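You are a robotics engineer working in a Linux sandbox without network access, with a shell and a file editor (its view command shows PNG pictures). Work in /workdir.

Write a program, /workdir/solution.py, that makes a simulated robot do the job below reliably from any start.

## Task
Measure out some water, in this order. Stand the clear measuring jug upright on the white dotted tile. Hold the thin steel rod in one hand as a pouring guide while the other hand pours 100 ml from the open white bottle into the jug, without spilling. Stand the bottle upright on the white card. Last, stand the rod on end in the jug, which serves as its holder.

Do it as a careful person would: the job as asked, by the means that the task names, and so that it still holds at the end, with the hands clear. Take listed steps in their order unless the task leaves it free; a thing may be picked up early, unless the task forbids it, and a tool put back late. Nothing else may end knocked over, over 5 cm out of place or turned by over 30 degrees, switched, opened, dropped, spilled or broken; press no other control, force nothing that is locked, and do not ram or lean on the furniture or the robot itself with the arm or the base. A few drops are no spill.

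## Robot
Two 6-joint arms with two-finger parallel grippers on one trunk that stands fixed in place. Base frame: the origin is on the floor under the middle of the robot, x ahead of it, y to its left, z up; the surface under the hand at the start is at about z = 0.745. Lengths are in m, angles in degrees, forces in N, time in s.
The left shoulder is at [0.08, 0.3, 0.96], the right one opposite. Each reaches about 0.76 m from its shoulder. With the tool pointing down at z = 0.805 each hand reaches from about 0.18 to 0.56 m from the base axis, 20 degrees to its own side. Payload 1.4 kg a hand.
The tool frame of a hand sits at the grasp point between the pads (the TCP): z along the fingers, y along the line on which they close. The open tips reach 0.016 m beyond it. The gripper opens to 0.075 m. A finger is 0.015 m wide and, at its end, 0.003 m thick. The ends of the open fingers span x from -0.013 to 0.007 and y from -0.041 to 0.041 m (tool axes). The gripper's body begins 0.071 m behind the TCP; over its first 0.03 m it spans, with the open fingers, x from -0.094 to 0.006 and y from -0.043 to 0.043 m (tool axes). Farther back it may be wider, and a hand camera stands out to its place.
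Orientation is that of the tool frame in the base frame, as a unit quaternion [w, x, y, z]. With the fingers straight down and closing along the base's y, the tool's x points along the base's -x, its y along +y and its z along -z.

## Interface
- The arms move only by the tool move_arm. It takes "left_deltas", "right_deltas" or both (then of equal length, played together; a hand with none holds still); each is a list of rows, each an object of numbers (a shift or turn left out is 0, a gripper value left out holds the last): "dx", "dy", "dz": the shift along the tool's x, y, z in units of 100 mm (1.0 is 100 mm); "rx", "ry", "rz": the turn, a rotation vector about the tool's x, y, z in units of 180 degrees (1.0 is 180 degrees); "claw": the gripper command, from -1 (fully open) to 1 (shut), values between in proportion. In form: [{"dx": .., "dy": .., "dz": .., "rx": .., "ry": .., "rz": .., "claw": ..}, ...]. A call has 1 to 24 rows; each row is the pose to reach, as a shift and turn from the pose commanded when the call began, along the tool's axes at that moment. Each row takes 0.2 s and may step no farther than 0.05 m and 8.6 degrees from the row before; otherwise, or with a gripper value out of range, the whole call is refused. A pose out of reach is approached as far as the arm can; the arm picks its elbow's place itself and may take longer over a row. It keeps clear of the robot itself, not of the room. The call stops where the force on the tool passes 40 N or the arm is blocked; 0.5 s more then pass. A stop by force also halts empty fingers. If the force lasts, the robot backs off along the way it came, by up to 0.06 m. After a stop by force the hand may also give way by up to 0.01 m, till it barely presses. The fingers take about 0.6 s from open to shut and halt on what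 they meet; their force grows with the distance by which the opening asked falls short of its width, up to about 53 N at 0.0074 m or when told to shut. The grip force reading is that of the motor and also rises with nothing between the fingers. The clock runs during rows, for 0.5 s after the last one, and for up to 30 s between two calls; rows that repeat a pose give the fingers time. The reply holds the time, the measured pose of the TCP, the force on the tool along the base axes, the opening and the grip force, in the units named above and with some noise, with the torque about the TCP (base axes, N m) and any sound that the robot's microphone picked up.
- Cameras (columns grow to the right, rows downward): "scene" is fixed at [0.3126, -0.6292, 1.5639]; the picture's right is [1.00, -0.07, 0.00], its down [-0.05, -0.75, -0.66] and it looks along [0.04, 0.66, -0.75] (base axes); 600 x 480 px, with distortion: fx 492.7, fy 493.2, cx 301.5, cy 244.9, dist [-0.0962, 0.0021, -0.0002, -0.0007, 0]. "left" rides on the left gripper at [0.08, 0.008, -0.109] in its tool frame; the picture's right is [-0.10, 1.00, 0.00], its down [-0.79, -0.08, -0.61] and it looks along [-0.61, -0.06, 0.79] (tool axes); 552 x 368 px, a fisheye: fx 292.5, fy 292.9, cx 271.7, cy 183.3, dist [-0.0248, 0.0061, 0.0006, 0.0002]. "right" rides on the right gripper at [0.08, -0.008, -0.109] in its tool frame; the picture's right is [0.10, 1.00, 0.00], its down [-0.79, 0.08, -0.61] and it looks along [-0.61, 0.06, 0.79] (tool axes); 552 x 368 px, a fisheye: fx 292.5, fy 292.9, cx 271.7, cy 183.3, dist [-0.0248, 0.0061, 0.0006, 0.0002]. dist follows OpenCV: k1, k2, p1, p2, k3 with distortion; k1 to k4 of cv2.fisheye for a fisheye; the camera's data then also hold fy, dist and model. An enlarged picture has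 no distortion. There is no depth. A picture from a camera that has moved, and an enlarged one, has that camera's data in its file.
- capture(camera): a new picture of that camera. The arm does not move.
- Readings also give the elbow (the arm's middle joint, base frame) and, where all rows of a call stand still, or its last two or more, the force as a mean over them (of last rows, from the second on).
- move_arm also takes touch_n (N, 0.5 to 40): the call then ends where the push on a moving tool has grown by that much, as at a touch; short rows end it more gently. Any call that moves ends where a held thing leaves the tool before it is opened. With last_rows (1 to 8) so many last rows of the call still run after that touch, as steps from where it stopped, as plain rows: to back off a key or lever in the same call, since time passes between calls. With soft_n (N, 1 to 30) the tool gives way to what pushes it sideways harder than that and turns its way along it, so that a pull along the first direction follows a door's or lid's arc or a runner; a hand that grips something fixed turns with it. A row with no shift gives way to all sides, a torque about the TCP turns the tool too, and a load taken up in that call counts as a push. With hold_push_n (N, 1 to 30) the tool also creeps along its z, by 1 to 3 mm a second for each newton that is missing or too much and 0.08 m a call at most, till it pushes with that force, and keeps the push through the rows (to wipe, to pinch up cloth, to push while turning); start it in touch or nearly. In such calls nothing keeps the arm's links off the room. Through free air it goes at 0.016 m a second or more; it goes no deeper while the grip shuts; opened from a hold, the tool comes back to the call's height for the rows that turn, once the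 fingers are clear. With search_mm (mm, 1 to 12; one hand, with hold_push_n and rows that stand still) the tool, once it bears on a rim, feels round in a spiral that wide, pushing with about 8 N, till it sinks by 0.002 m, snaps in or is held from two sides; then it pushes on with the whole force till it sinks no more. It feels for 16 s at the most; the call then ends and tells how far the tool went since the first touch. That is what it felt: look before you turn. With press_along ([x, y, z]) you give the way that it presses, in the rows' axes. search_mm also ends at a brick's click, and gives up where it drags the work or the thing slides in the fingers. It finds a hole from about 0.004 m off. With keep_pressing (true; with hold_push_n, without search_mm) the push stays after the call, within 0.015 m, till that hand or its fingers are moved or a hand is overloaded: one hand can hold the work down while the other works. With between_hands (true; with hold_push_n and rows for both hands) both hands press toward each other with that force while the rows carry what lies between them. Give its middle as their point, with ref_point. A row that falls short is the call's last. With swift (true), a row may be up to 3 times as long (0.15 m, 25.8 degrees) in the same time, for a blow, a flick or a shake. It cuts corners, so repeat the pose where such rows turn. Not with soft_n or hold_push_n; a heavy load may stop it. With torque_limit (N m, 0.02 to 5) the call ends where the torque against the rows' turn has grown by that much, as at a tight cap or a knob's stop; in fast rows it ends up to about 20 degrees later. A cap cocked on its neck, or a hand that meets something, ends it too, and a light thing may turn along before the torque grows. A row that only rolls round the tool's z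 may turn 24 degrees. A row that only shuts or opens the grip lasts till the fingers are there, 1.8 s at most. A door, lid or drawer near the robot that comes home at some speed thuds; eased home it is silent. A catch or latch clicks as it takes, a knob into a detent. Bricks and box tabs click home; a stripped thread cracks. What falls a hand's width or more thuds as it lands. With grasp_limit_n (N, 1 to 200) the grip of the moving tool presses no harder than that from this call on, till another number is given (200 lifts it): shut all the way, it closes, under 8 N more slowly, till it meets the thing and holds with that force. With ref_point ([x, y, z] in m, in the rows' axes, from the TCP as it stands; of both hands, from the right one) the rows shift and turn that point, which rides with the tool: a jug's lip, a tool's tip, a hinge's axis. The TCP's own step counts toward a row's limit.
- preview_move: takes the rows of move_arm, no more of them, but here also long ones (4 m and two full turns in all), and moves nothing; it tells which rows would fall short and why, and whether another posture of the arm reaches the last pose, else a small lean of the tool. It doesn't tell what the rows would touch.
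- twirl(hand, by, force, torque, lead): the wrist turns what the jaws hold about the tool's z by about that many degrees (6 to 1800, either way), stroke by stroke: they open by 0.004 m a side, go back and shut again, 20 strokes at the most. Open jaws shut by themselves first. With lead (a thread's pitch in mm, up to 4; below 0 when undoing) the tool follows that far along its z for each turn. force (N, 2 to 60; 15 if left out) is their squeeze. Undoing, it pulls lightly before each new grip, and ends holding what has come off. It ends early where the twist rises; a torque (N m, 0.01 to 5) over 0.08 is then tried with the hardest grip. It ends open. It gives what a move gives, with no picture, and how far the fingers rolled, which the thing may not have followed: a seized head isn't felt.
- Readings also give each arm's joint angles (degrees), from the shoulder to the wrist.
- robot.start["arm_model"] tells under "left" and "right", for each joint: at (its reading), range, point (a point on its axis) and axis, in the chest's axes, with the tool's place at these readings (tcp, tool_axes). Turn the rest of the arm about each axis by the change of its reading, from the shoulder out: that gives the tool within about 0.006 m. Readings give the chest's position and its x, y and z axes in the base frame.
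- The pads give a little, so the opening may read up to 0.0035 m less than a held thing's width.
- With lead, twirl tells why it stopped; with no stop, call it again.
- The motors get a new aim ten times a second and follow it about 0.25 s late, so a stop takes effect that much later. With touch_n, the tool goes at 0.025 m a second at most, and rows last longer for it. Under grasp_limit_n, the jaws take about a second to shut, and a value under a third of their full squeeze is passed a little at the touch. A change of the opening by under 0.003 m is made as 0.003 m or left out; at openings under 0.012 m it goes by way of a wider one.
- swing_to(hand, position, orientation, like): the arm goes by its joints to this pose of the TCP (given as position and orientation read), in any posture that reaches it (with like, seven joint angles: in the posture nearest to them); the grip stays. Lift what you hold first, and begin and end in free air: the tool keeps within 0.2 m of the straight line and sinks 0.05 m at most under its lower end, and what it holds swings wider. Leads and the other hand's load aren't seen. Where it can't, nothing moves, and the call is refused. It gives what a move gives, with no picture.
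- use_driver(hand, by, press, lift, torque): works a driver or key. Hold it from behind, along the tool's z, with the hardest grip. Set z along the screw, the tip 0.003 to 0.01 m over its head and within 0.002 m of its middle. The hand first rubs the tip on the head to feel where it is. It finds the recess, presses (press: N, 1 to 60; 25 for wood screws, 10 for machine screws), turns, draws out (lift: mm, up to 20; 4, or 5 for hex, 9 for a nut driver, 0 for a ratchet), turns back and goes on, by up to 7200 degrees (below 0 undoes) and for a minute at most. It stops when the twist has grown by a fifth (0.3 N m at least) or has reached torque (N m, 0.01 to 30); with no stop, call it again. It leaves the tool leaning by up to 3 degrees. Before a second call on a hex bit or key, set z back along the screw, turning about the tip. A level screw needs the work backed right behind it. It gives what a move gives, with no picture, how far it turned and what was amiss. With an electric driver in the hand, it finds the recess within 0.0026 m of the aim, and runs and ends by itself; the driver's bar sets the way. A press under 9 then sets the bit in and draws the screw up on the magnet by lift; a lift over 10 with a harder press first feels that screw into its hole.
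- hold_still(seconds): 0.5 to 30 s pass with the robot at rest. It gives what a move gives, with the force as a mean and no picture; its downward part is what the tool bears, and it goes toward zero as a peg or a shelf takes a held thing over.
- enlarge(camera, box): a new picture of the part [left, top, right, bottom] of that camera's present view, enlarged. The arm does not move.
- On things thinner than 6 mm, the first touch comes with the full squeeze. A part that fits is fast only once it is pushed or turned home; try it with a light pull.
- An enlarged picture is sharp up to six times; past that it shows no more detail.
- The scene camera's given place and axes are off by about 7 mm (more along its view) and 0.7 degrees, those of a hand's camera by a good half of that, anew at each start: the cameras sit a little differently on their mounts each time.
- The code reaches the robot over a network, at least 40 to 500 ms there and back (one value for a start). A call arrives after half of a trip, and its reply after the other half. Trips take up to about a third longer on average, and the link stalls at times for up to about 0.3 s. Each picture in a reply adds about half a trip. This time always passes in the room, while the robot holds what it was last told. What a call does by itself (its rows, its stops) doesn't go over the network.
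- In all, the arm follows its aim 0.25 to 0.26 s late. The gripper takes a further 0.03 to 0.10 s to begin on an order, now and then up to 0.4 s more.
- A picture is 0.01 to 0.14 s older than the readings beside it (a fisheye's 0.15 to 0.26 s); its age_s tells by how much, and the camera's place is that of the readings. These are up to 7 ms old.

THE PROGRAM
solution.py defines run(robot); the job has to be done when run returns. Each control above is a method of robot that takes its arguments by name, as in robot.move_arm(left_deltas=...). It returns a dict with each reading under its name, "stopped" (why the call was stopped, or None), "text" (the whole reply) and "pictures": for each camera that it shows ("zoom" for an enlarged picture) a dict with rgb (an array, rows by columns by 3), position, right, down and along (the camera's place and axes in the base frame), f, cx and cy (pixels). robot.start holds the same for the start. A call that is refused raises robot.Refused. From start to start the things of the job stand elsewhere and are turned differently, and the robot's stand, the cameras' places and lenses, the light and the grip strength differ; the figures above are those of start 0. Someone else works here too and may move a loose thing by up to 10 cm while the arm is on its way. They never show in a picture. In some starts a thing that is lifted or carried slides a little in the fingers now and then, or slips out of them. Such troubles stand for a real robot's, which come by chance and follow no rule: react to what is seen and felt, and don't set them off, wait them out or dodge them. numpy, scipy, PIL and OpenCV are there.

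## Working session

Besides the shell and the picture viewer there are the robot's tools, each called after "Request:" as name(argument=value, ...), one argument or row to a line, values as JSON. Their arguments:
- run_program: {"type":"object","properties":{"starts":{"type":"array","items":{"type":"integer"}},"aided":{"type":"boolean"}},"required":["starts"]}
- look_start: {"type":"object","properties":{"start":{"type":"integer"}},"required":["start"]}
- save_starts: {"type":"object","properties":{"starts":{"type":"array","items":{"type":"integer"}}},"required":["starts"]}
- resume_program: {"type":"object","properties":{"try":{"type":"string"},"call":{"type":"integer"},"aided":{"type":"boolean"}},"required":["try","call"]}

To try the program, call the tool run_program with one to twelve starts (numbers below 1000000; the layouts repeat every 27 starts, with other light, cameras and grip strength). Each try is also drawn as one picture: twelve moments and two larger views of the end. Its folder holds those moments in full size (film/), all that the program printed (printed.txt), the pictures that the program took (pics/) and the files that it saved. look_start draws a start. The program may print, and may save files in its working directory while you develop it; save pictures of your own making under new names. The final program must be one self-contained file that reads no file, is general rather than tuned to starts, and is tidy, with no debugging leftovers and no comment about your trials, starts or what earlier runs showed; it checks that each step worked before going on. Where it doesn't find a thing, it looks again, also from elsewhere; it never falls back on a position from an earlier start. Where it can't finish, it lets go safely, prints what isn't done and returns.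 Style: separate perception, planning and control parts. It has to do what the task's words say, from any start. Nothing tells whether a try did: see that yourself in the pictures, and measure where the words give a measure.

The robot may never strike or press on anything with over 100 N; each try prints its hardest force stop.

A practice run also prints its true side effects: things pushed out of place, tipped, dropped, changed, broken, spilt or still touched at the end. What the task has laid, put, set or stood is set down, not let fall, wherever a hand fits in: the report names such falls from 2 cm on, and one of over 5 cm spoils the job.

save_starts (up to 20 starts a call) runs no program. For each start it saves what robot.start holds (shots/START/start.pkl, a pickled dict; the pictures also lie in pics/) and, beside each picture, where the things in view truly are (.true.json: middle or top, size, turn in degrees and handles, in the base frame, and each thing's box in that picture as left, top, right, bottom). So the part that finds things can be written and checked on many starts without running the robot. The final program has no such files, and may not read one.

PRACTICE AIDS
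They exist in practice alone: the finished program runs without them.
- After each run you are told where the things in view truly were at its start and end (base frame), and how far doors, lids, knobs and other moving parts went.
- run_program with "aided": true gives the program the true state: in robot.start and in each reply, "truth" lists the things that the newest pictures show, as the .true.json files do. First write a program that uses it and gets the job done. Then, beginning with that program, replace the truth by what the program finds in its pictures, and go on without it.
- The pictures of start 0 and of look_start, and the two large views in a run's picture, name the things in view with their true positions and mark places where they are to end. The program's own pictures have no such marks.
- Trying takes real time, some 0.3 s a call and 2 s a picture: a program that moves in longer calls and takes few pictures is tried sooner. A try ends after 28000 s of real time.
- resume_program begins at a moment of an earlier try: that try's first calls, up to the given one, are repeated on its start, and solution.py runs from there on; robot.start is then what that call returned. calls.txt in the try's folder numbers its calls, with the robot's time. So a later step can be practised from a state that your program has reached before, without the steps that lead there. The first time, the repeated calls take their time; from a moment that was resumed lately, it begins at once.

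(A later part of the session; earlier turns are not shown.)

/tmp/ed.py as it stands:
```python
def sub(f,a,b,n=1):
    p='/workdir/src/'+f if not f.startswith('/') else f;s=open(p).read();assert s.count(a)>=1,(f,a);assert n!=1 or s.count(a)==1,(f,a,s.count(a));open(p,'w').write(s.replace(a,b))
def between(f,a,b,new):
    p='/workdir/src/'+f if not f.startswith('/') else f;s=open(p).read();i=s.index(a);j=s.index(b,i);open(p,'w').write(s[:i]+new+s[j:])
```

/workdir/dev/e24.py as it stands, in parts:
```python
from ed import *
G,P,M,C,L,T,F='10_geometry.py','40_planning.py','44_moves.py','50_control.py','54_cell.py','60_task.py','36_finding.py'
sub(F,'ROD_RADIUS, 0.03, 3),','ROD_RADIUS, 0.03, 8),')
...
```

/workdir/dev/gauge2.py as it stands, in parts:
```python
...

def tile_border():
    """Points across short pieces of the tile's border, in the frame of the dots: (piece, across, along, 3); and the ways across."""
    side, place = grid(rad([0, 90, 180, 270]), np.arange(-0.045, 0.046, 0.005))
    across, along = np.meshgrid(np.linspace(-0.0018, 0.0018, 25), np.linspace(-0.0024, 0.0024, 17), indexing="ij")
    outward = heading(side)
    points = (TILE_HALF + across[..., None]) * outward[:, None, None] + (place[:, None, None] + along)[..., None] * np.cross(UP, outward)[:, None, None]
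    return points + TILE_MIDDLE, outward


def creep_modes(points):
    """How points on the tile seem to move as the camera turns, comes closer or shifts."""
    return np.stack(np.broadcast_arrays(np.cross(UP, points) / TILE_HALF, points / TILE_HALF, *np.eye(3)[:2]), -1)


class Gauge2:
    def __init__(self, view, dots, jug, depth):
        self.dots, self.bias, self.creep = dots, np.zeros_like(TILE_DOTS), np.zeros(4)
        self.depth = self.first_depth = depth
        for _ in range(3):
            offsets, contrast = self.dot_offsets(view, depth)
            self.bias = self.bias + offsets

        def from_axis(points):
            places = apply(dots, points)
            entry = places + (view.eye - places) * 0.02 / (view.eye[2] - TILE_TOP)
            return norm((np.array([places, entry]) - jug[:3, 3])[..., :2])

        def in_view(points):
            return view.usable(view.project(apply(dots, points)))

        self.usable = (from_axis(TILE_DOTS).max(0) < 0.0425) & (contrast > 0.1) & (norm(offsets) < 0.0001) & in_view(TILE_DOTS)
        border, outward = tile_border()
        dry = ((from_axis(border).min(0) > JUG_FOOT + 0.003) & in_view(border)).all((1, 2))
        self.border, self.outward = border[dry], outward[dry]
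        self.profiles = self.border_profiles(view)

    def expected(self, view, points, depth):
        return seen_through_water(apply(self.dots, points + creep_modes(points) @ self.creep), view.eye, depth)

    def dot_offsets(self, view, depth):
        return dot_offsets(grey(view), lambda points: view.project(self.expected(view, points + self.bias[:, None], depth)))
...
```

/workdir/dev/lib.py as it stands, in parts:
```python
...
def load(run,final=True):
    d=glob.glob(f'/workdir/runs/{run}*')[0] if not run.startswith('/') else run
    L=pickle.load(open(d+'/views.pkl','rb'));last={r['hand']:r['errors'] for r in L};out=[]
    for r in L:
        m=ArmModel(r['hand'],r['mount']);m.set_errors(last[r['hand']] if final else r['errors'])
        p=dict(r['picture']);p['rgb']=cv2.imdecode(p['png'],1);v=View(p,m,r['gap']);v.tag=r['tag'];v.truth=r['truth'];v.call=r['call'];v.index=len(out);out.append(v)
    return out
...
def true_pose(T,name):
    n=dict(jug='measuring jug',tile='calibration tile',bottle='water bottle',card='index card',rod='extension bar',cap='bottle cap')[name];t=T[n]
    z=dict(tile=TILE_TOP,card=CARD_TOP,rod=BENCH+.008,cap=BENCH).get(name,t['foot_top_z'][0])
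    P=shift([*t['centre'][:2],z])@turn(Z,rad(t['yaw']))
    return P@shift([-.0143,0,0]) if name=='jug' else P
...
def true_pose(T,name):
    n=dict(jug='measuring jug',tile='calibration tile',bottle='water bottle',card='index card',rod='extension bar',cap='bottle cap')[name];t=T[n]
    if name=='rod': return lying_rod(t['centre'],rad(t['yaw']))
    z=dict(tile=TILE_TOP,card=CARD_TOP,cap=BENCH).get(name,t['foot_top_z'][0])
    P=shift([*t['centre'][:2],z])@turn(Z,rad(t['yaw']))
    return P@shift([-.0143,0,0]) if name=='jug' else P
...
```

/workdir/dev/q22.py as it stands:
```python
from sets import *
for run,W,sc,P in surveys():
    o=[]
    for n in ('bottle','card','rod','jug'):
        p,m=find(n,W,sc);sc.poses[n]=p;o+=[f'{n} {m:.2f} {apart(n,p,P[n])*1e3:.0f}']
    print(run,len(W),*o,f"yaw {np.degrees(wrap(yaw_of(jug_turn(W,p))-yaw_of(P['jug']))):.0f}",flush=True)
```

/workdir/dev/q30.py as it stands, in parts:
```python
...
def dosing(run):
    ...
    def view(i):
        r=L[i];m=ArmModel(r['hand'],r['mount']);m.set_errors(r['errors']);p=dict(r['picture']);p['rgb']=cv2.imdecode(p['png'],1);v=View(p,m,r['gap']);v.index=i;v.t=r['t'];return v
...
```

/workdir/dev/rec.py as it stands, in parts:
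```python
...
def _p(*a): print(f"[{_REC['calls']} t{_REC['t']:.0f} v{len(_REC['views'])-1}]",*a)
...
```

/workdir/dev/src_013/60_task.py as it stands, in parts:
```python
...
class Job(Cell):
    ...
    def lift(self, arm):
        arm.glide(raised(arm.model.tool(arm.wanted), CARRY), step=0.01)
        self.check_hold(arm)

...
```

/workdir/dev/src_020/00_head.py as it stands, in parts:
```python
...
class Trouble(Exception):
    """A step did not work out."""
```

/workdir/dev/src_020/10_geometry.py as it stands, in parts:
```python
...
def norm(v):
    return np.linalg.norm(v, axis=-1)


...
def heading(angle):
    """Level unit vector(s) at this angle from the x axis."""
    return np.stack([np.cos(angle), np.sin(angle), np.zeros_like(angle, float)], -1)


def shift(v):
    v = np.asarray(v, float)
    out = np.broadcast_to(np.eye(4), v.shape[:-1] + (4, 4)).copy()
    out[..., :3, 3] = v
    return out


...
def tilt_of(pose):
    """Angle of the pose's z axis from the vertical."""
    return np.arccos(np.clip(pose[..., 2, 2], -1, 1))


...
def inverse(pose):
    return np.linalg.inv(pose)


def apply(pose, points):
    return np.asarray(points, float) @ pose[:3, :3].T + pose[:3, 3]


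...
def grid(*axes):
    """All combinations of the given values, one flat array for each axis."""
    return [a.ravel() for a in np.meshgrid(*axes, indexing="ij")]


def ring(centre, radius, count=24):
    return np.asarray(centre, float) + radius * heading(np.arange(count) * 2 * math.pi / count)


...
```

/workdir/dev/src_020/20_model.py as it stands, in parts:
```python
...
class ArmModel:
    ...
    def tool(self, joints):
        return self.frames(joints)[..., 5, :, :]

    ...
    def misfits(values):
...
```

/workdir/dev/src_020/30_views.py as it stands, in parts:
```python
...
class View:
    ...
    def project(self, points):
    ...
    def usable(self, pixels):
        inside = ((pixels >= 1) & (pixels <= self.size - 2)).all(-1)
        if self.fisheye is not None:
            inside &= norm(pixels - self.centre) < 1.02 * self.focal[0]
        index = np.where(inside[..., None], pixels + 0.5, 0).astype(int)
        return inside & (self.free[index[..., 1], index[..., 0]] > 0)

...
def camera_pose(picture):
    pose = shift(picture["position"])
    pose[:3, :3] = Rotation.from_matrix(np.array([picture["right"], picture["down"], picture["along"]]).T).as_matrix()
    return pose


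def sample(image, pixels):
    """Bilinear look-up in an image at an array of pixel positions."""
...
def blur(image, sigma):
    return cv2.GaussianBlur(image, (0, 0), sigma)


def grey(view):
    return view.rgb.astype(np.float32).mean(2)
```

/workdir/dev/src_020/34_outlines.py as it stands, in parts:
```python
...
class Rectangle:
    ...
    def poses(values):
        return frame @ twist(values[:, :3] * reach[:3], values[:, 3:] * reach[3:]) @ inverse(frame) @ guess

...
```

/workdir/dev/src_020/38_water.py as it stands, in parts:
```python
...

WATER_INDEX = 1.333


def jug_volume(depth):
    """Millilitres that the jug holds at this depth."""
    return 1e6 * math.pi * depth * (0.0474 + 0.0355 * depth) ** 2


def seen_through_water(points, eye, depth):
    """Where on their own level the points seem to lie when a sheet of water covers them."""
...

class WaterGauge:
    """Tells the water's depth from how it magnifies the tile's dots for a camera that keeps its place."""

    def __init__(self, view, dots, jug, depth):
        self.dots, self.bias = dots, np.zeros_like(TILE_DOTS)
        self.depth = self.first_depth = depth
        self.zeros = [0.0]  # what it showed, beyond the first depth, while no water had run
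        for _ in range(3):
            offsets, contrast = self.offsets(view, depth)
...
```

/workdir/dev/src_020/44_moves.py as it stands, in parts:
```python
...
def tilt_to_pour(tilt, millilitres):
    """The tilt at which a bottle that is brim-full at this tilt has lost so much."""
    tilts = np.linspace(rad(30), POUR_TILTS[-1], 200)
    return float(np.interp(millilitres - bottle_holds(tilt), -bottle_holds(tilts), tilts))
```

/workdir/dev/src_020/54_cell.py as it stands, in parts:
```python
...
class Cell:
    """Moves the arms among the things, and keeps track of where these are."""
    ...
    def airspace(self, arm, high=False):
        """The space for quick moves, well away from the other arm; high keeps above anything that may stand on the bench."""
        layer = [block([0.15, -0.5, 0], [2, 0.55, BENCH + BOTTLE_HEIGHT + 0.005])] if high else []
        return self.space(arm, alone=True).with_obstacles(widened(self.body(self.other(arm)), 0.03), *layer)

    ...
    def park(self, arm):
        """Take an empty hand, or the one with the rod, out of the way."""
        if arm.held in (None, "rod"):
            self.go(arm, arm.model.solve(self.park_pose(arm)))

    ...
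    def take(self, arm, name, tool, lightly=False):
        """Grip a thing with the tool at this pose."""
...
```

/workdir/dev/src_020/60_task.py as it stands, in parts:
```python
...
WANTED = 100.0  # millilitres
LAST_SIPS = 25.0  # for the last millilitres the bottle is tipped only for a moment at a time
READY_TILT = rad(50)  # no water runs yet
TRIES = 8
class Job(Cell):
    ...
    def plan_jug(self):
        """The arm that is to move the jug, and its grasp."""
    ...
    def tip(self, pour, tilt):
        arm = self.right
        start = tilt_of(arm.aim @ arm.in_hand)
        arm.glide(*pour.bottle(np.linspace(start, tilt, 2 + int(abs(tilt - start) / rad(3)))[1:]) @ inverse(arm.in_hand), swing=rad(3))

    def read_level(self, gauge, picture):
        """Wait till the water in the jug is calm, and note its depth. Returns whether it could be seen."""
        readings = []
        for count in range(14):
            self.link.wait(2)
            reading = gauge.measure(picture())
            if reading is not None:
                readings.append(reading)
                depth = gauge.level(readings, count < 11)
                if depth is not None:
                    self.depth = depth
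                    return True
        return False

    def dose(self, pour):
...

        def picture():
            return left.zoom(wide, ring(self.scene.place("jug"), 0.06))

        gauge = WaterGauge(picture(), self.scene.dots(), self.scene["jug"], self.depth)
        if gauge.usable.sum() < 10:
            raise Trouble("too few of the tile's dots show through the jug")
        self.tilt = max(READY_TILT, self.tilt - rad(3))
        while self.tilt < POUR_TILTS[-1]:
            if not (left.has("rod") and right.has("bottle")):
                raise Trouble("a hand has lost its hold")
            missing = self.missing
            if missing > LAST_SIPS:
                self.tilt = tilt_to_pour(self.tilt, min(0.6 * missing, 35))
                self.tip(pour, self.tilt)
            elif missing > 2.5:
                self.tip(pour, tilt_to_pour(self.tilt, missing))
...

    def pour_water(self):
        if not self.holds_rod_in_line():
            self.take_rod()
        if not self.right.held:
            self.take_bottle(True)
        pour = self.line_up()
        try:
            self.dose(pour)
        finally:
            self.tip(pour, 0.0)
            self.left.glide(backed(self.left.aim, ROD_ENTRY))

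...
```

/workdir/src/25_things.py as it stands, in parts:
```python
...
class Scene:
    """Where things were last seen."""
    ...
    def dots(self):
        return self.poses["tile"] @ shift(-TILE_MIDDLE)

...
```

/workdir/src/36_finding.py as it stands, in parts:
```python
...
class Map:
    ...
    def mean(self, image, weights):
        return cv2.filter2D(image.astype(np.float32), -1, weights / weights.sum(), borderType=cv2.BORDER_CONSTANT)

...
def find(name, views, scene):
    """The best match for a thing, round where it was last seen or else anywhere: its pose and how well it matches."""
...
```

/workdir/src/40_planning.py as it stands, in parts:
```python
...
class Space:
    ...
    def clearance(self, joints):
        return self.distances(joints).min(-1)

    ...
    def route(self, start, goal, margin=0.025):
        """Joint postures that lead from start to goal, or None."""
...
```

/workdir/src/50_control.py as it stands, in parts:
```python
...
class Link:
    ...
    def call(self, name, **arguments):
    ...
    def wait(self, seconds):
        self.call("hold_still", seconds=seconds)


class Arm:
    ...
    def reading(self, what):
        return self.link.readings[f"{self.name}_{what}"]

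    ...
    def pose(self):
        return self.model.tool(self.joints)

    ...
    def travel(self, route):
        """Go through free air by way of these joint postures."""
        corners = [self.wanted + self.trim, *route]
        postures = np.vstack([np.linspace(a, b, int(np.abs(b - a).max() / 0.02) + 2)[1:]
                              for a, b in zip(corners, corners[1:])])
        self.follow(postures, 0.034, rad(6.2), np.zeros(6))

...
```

```bash
cd /workdir/dev && (timeout 560 python3 plan4.py > p4.txt 2>&1 &) ; timeout 560 python3 q22.py 2>&1 | cut -c1-150; cat > q34.py <<'E'
from lib import *
d='/workdir/runs/020_start44'
L=pickle.load(open(d+'/views.pkl','rb'));V=load(d)
off=np.array([.0051,.0044,0]);P=shift(off)@true_pose(L[81]['truth'],'jug')
sc=Scene(L[81]['edge'],dict(L[81]['scene']))
p,m=find('jug',V[76:82],sc);print(m,(p-P)[:3,3])
del sc.poses['jug']
for a,b in ((82,88),(88,98),(98,113)):
    W=[v for v in V[a:b] if v.fisheye is not None][-(4 if a==82 else 8):];p,m=find('jug',W,sc);print(m,(p-P)[:3,3])
E
python3 q34.py; cat p4.txt | cut -c1-170
```

```text
013_start2 47 bottle 0.62 1 card 0.80 0 rod 0.41 5 jug 0.21 1 yaw -1
013_start6 44 bottle 0.65 2 card 0.72 3 rod 0.40 7 jug 0.34 3 yaw -0
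014_start0 48 bottle 0.57 1 card 0.65 2 rod 0.42 11 jug 0.28 2 yaw 1
014_start1 27 bottle 0.63 0 card 0.77 1 rod 0.44 2 jug 0.28 1 yaw -1
014_start15 31 bottle 0.50 1 card 0.81 1 rod 0.42 0 jug 0.23 1 yaw 2
014_start21 27 bottle 0.58 1 card 0.72 1 rod 0.34 2 jug 0.26 3 yaw -0
014_start4 27 bottle 0.64 0 card 0.80 1 rod 0.44 6 jug 0.34 1 yaw 2
014_start8 31 bottle 0.61 3 card 0.34 336 rod 0.39 8 jug 0.33 6 yaw -2
019_start29 28 bottle 0.61 3 card 0.78 3 rod 0.38 6 jug 0.27 2 yaw -1
019_start30 28 bottle 0.68 1 card 0.69 1 rod 0.39 2 jug 0.33 2 yaw -1
019_start32 27 bottle 0.66 2 card 0.59 2 rod 0.40 10 jug 0.33 3 yaw -4
019_start36 27 bottle 0.59 0 card 0.75 2 rod 0.42 9 jug 0.30 3 yaw 0
019_start38 28 bottle 0.59 0 card 0.83 1 rod 0.39 3 jug 0.23 3 yaw -164
019_start48 27 bottle 0.60 2 card 0.80 1 rod 0.29 5 jug 0.29 3 yaw 3
0.23611570483602892 [ 0.0003 -0.0007  0.    ]
0.2667327973715955 [ 0.0022 -0.0023  0.    ]
0.19678211719080416 [ 0.0019 -0.0002  0.    ]
0.22542567871372224 [0.0011 0.0013 0.    ]
0 l grasp#0 25 dn n8 bearing 120 slant 42 entry 0.026 way 1 card 2.0 1 rest lean 11/11 gap 0.014 3.3s
1 l shift 0.12 grasp#0 25 dn n8 bearing 150 slant 34 entry 0.022 way 2 card 2.0 1 rest lean 11/11 gap 0.014 3.7s
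2 l grasp#0 25 dn n8 bearing 130 slant 34 entry 0.016 way 2 card 2.0 1 rest lean 11/31 gap 0.014 2.2s
3 l shift 0.09 grasp#0 25 dn n8 bearing 150 slant 34 entry 0.017 way 1 card 1.9 1 rest lean 11/11 gap 0.014 3.5s
4 l shift 0.03 grasp#0 25 up n8 bearing 120 slant 26 entry 0.024 way 1 card 2.0 1 rest lean 11/21 gap 0.014 3.7s
5 r shift 0.03 grasp#0 25 dn n8 bearing 140 slant 34 entry 0.017 way 1 card 2.0 1 rest lean 11/11 gap 0.014 3.5s
6 l grasp#0 25 dn n8 bearing 140 slant 42 entry 0.014 way 2 card 2.0 1 rest lean 11/31 gap 0.014 2.4s
7 l shift 0.02 grasp#0 25 dn n8 bearing 110 slant 42 entry 0.014 way 1 card 2.0 1 rest lean 11/41 gap 0.014 5.4s
8 l grasp#0 25 dn n8 bearing 130 slant 34 entry 0.025 way 1 card 1.9 1 rest lean 11/31 gap 0.014 1.7s
9 r grasp#0 25 dn n8 bearing 140 slant 34 entry 0.017 way 1 card 2.0 1 rest lean 11/31 gap 0.014 2.5s
10 l shift 0.06 grasp#0 25 dn n8 bearing 130 slant 34 entry 0.016 way 1 card 2.0 1 rest lean 11/11 gap 0.014 3.8s
11 l grasp#0 25 dn n8 bearing 130 slant 34 entry 0.016 way 2 card 2.0 1 rest lean 11/21 gap 0.014 2.4s
12 r shift 0.07 grasp#0 25 up n8 bearing 160 slant 18 entry 0.011 way 2 card 2.0 1 rest lean 11/41 gap 0.014 4.1s
13 l shift 0.06 grasp#0 25 dn n8 bearing 140 slant 34 entry 0.018 way 2 card 2.0 1 rest lean 11/41 gap 0.014 4.2s
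14 l grasp#0 25 dn n8 bearing 150 slant 34 entry 0.018 way 1 card 1.9 1 rest lean 11/41 gap 0.014 3.0s
15 l shift 0.19 grasp#0 25 dn n8 bearing 150 slant 34 entry 0.016 way 2 card 2.0 1 rest lean 11/11 gap 0.014 5.8s
16 r shift 0.04 grasp#0 25 up n8 bearing 120 slant 18 entry 0.010 way 1 card 2.0 1 rest lean 11/11 gap 0.014 5.6s
17 l grasp#0 20 dn n8 bearing 120 slant 34 entry 0.017 way 1 card 1.6 2 rest lean 11/21 gap 0.014 2.0s
18 l shift 0.07 grasp#0 25 dn n6 bearing 120 slant 42 entry 0.014 way 1 card 2.0 1 rest lean 11/31 gap 0.014 8.6s
19 l grasp#0 25 dn n7 bearing 120 slant 34 entry 0.012 way 1 card 2.0 1 rest lean 11/11 gap 0.014 4.7s
20 l shift 0.04 grasp#0 25 dn n8 bearing 150 slant 34 entry 0.016 way 2 card 2.0 1 rest lean 11/41 gap 0.014 5.7s
21 l grasp#1 20 dn n5 bearing 110 slant 42 entry 0.011 way 1 card 1.6 2 rest lean 15/25 gap 0.021 3.5s
22 l grasp#0 25 dn n8 bearing 150 slant 34 entry 0.016 way 1 card 2.0 1 rest lean 11/21 gap 0.014 4.4s
23 l grasp#0 25 dn n8 bearing 130 slant 34 entry 0.016 way 1 card 1.5 2 rest lean 11/11 gap 0.014 2.7s
24 l shift 0.03 grasp#0 25 dn n8 bearing 130 slant 34 entry 0.011 way 2 card 2.0 1 rest lean 11/11 gap 0.014 6.4s
25 l shift 0.07 grasp#0 25 dn n8 bearing 130 slant 42 entry 0.026 way 1 card 2.0 1 rest lean 11/11 gap 0.014 6.2s
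26 l grasp#0 25 dn n8 bearing 120 slant 34 entry 0.013 way 1 card 2.0 1 rest lean 11/31 gap 0.014 3.1s
```

```bash
cd /workdir/dev && cp ../src/38_water.py gauge_old.py && cat > e27.py <<'E'
from ed import *
s=open('/workdir/src/38_water.py').read();i=s.index('class WaterGauge')
open('/workdir/src/38_water.py','w').write(s[:i]+'''def tile_border():
    """Points round short pieces of the tile's border, as (piece, across, along, xyz), and each piece's outward direction."""
    side, place = grid(rad([0, 90, 180, 270]), np.arange(-0.045, 0.046, 0.005))
    across, along = np.meshgrid(np.arange(-12, 13) * BORDER_STEP, np.arange(-16, 17, 2) * BORDER_STEP, indexing="ij")
    outward = heading(side)[:, None, None]
    points = (TILE_HALF + across[..., None]) * outward + (place[:, None, None] + along)[..., None] * np.cross(UP, outward)
    return points + TILE_MIDDLE, heading(side)


def creep_modes(points):
    """How points on the tile seem to move as the camera turns, comes closer, and shifts along x and y."""
    return np.stack(np.broadcast_arrays(np.cross(UP, points) / TILE_HALF, points / TILE_HALF, *np.eye(3)[:2]), -1)


class WaterGauge:
    """Tells the water's depth from how it displaces the tile's dots. The tile's dry corners show how the camera creeps."""

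    def __init__(self, view, dots, jug, depth):
        self.dots, self.bias, self.creep = dots, np.zeros_like(TILE_DOTS), np.zeros(4)
        self.depth = self.first_depth = depth
        self.zeros = [0.0]  # what it showed, beyond the first depth, while no water had run
        for _ in range(3):
            offsets, contrast = self.dot_offsets(view, depth)
            self.bias = self.bias + offsets

        def from_axis(points):
            places = apply(dots, points)
            entry = places + (view.eye - places) * 0.02 / (view.eye[2] - TILE_TOP)
            return norm((np.array([places, entry]) - jug[:3, 3])[..., :2])

        def in_view(points):
            return view.usable(view.project(apply(dots, points)))

        self.usable = (from_axis(TILE_DOTS).max(0) < 0.0425) & in_view(TILE_DOTS) & (contrast > 0.1) & (norm(offsets) < 0.0001)
        border, outward = tile_border()
        dry = ((from_axis(border).min(0) > JUG_FOOT + 0.003) & in_view(border)).all((1, 2))
        self.border, self.outward = border[dry], outward[dry]
        self.profiles = self.border_profiles(view)

    def expected(self, view, points, depth):
        return seen_through_water(apply(self.dots, points + creep_modes(points) @ self.creep), view.eye, depth)

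    def dot_offsets(self, view, depth):
        return dot_offsets(grey(view), lambda points: view.project(self.expected(view, points + self.bias[:, None], depth)))

    def border_profiles(self, view):
        return sample(blur(grey(view), 0.8), view.project(self.expected(view, self.border, 0.0))).mean(2)

    def border_offsets(self, view):
        """How far outward of where it is expected each piece of the border lies, and how uncertain that is."""
        now, first = self.border_profiles(view), self.profiles
        slope = np.gradient((now + first) / 2, BORDER_STEP, axis=1)
        terms = np.stack(np.broadcast_arrays(-slope, first, 1.0, np.arange(first.shape[1])), -1)
        solver = np.linalg.pinv(terms)
        values = solver @ (now - first)[..., None]
        rest = now - first - (terms @ values)[..., 0]
        return values[:, 0, 0], np.hypot(2.5 * np.hypot(rest.std(1), 0.1) * norm(solver[:, 0]), 1e-5)

    def measure(self, view):
        """The depth, and how far the dots stray from it, which tells of ripples; None if they do not show."""
        depth = self.depth
        for _ in range(6):
            offsets, contrast = self.dot_offsets(view, depth)
            good = self.usable & (contrast > 0.1)
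            if good.sum() < 8:
                return None
            per_depth = (self.expected(view, TILE_DOTS, depth + 0.001) - self.expected(view, TILE_DOTS, depth)) / 0.001
            dot_rows = np.dstack([per_depth @ self.dots[:3, :3], creep_modes(TILE_DOTS)])[good, :2].reshape(-1, 5)
            shifts, doubts = self.border_offsets(view)
            border_rows = np.c_[0 * shifts, (self.outward[:, None] @ creep_modes(self.border.mean((1, 2))))[:, 0]]
            values, rest = robust_solution(np.vstack([dot_rows, border_rows, np.eye(5)[1:]]),
                                           np.r_[offsets[good, :2].ravel(), shifts, -self.creep],
                                           np.r_[np.full(len(dot_rows), 2e-5), doubts, CREEP_SIZES])
            depth, self.creep = float(np.clip(depth + values[0], -0.003, 0.05)), self.creep + values[1:]
        self.depth = depth
        return depth, np.median(norm(rest[:len(dot_rows)].reshape(-1, 2)))

    def level(self, readings, patient):
        """The depth that these readings agree on; None if it is worth waiting for the water to calm down."""
        depths, strays = np.array(readings[-3 if patient else -6:]).T
        calm, rise = strays < 0.00004, depths[-1] - self.first_depth
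        if calm.all() and abs(rise) < 0.001:
            self.zeros.append(rise)
        elif patient and not (calm.sum() == 3 and np.ptp(depths) < 0.0005):
            return None
        return float(np.median(depths))


''')
sub('38_water.py','WATER_INDEX = 1.333\n','''WATER_INDEX = 1.333
BORDER_STEP = 0.00015
CREEP_SIZES = [0.0003, 0.00004, 0.001, 0.001]  # how far each of the creep's modes may move the tile's border
''')
sub('38_water.py','def tile_border():','''def robust_solution(rows, seen, doubts):
    """Solve linear equations that are so far in doubt, some of them quite wrong. Returns the values and the misfits."""
    rest = 0.0
    for _ in range(8):
        weight = 1 / np.hypot(doubts, 0.7 * rest)
        values = np.linalg.lstsq(rows * weight[:, None], seen * weight, rcond=None)[0]
        rest = seen - rows @ values
    return values, rest


def tile_border():''')
sub('60_task.py','LAST_SIPS = 25.0  # for the last millilitres the bottle is tipped only for a moment at a time\n',
'''PORTION = 20.0  # more than this at a time would splash
LAST_SIPS = 40.0  # for the last millilitres the bottle is tipped only for a moment at a time
''')
sub('60_task.py','for count in range(14):','for count in range(11):')
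sub('60_task.py','gauge.level(readings, count < 11)','gauge.level(readings, count < 8)')
sub('60_task.py','ring(self.scene.place("jug"), 0.06))','ring(self.scene.place("tile"), 0.072))')
between('60_task.py','        while self.tilt < POUR_TILTS[-1]:','    def pour_water','''        while self.missing > 2:
            if self.tilt >= POUR_TILTS[-1]:
                raise Trouble("the bottle has run dry")
            if not (left.has("rod") and right.has("bottle")):
                raise Trouble("a hand has lost its hold")
            missing = self.missing
            self.tip(pour, tilt_to_pour(self.tilt, min(missing, PORTION)))
            if missing > LAST_SIPS:
                self.link.wait(2.5)
            self.tip(pour, self.tilt - rad(3))
            if not self.read_level(gauge, picture):
                raise Trouble("the water's level is not to be seen")
            self.tilt = tilt_to_pour(self.tilt, PORTION if missing > LAST_SIPS else np.clip(missing - self.missing, 3, PORTION))

''')
E
python3 e27.py; cat > ../exp/weigh.py <<'E'
# ---- dev: scene zooms before/after the pour, and emptying the jug at the end to learn the true amount
_SC=[]
def _scene_zoom(job,tag):
    p=job.link.call('capture',camera='scene')['pictures']['scene']
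    P=camera_pose(p);l=apply(inverse(P),job.scene.place('tile'));u=np.array([p['cx'],p['cy']])+p['f']*l[:2]/l[2]*(1-0.09*(l[:2]@l[:2])/l[2]**2)
    box=getattr(job,'_box',None) or [int(u[0]-50),int(u[1]-50),int(u[0]+50),int(u[1]+50)];job._box=box
    for k in range(2):
        z=job.link.call('enlarge',camera='scene',box=box)['pictures']['zoom'];_SC.append((tag,dict(z),dict(job.scene.poses)))
    import pickle;pickle.dump(_SC,open('scene.pkl','wb'))
_sj=Job.stand_jug
def _stand_jug(self): _sj(self);_scene_zoom(self,'empty')
Job.stand_jug=_stand_jug
_sb=Job.stand_bottle
def _stand_bottle(self): _sb(self);self.park(self.right);_scene_zoom(self,'full')
Job.stand_bottle=_stand_bottle
_fin=Job.finish
def _finish(self):
    _fin(self)
    print('TRUTH AT END',[(t['name'],t['centre'],t['yaw'],t['tilt']) for t in self.link.call('capture',camera='scene').get('truth',[])])
    self.scene.poses.pop('rod',None)
    for _ in range(3):
        try:
            arm=next((a for a in self.arms if a.held),None)
            if arm is None:
                arm,grasp=self.plan_jug();self.take(arm,'jug',self.scene['jug']@grasp);self.lift(arm)
            sp=self.airspace(arm);J=RANDOM.uniform(JOINT_LOW+.1,JOINT_HIGH-.1,(60000,6));T=arm.model.tool(J)
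            J=J[(tilt_of(T@arm.in_hand)>rad(115))&(T[:,0,3]>self.scene.bench_edge+.05)&(T[:,2,3]<1.1)];J=J[sp.clearance(J)>.03]
            for j in J[np.argsort(norm(J-arm.joints))][:10]:
                r=self.route(arm,j)
                if r: arm.travel(r);self.link.wait(12);print('emptied',np.degrees(tilt_of(arm.pose@arm.in_hand)));return
        except Trouble as t: print('weigh',t)
Job.finish=_finish
E
cat >> rec.py <<'E'
_route=Cell.route
def _rroute(self,arm,posture,high=False):
    space=self.airspace(arm,high)
    for margin in (0.035,0.02,0.008):
        r=space.route(arm.joints,posture,margin)
        if r: break
    if not r or margin<.02: _p('  route',arm.name,arm.held,margin,bool(r),space.clearance([arm.joints,posture]).round(3))
    return r
Cell.route=_rroute
_pinch=Arm.pinch
def _rpinch(self,w): _pinch(self,w);_p('  pinch',self.gap,self.reading('grip_force'))
Arm.pinch=_rpinch
_agrip=Arm.grip
def _rgrip(self,*a):
    if a==(0,) and self.held=='rod' and self.gap<.013: _p('  before firm grip',self.gap,self.reading('grip_force'))
    _agrip(self,*a)
Arm.grip=_rgrip
E
cd .. && ./mk.sh exp/weigh.py && cd dev && cat > q35.py <<'E'
from q30 import *
sc,V,idx,ls=dosing('020_start29');h=WaterGauge(V[0],sc.dots(),sc['jug'],0.0)
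import time;t=time.time()
print([round(jug_volume(h.measure(v)[0]),1) for v in V[1:]],time.time()-t)
E
python3 q35.py
```

```text
[-0.1, 0.0, -0.1, -0.3, 0.0, -0.8, -1.0, -4.2, 24.4, 23.4, 22.6, 33.5, 27.1, 26.2, 26.4, 26.3, 20.2, 52.2, 67.8, 69.1, 63.1, 62.7, 61.8, 63.0, 83.7, 85.9, 80.6, 80.6, 80.3, 79.8, 88.4, 87.7, 87.2, 87.3, 92.8, 92.8, 92.3, 93.1, 94.7, 94.4, 94.3, 94.0, 97.6, 97.1, 97.1, 97.4, 99.9, 100.0, 100.6, 101.1, 100.2, 99.9, 100.3, 100.2] 6.773689031600952
```

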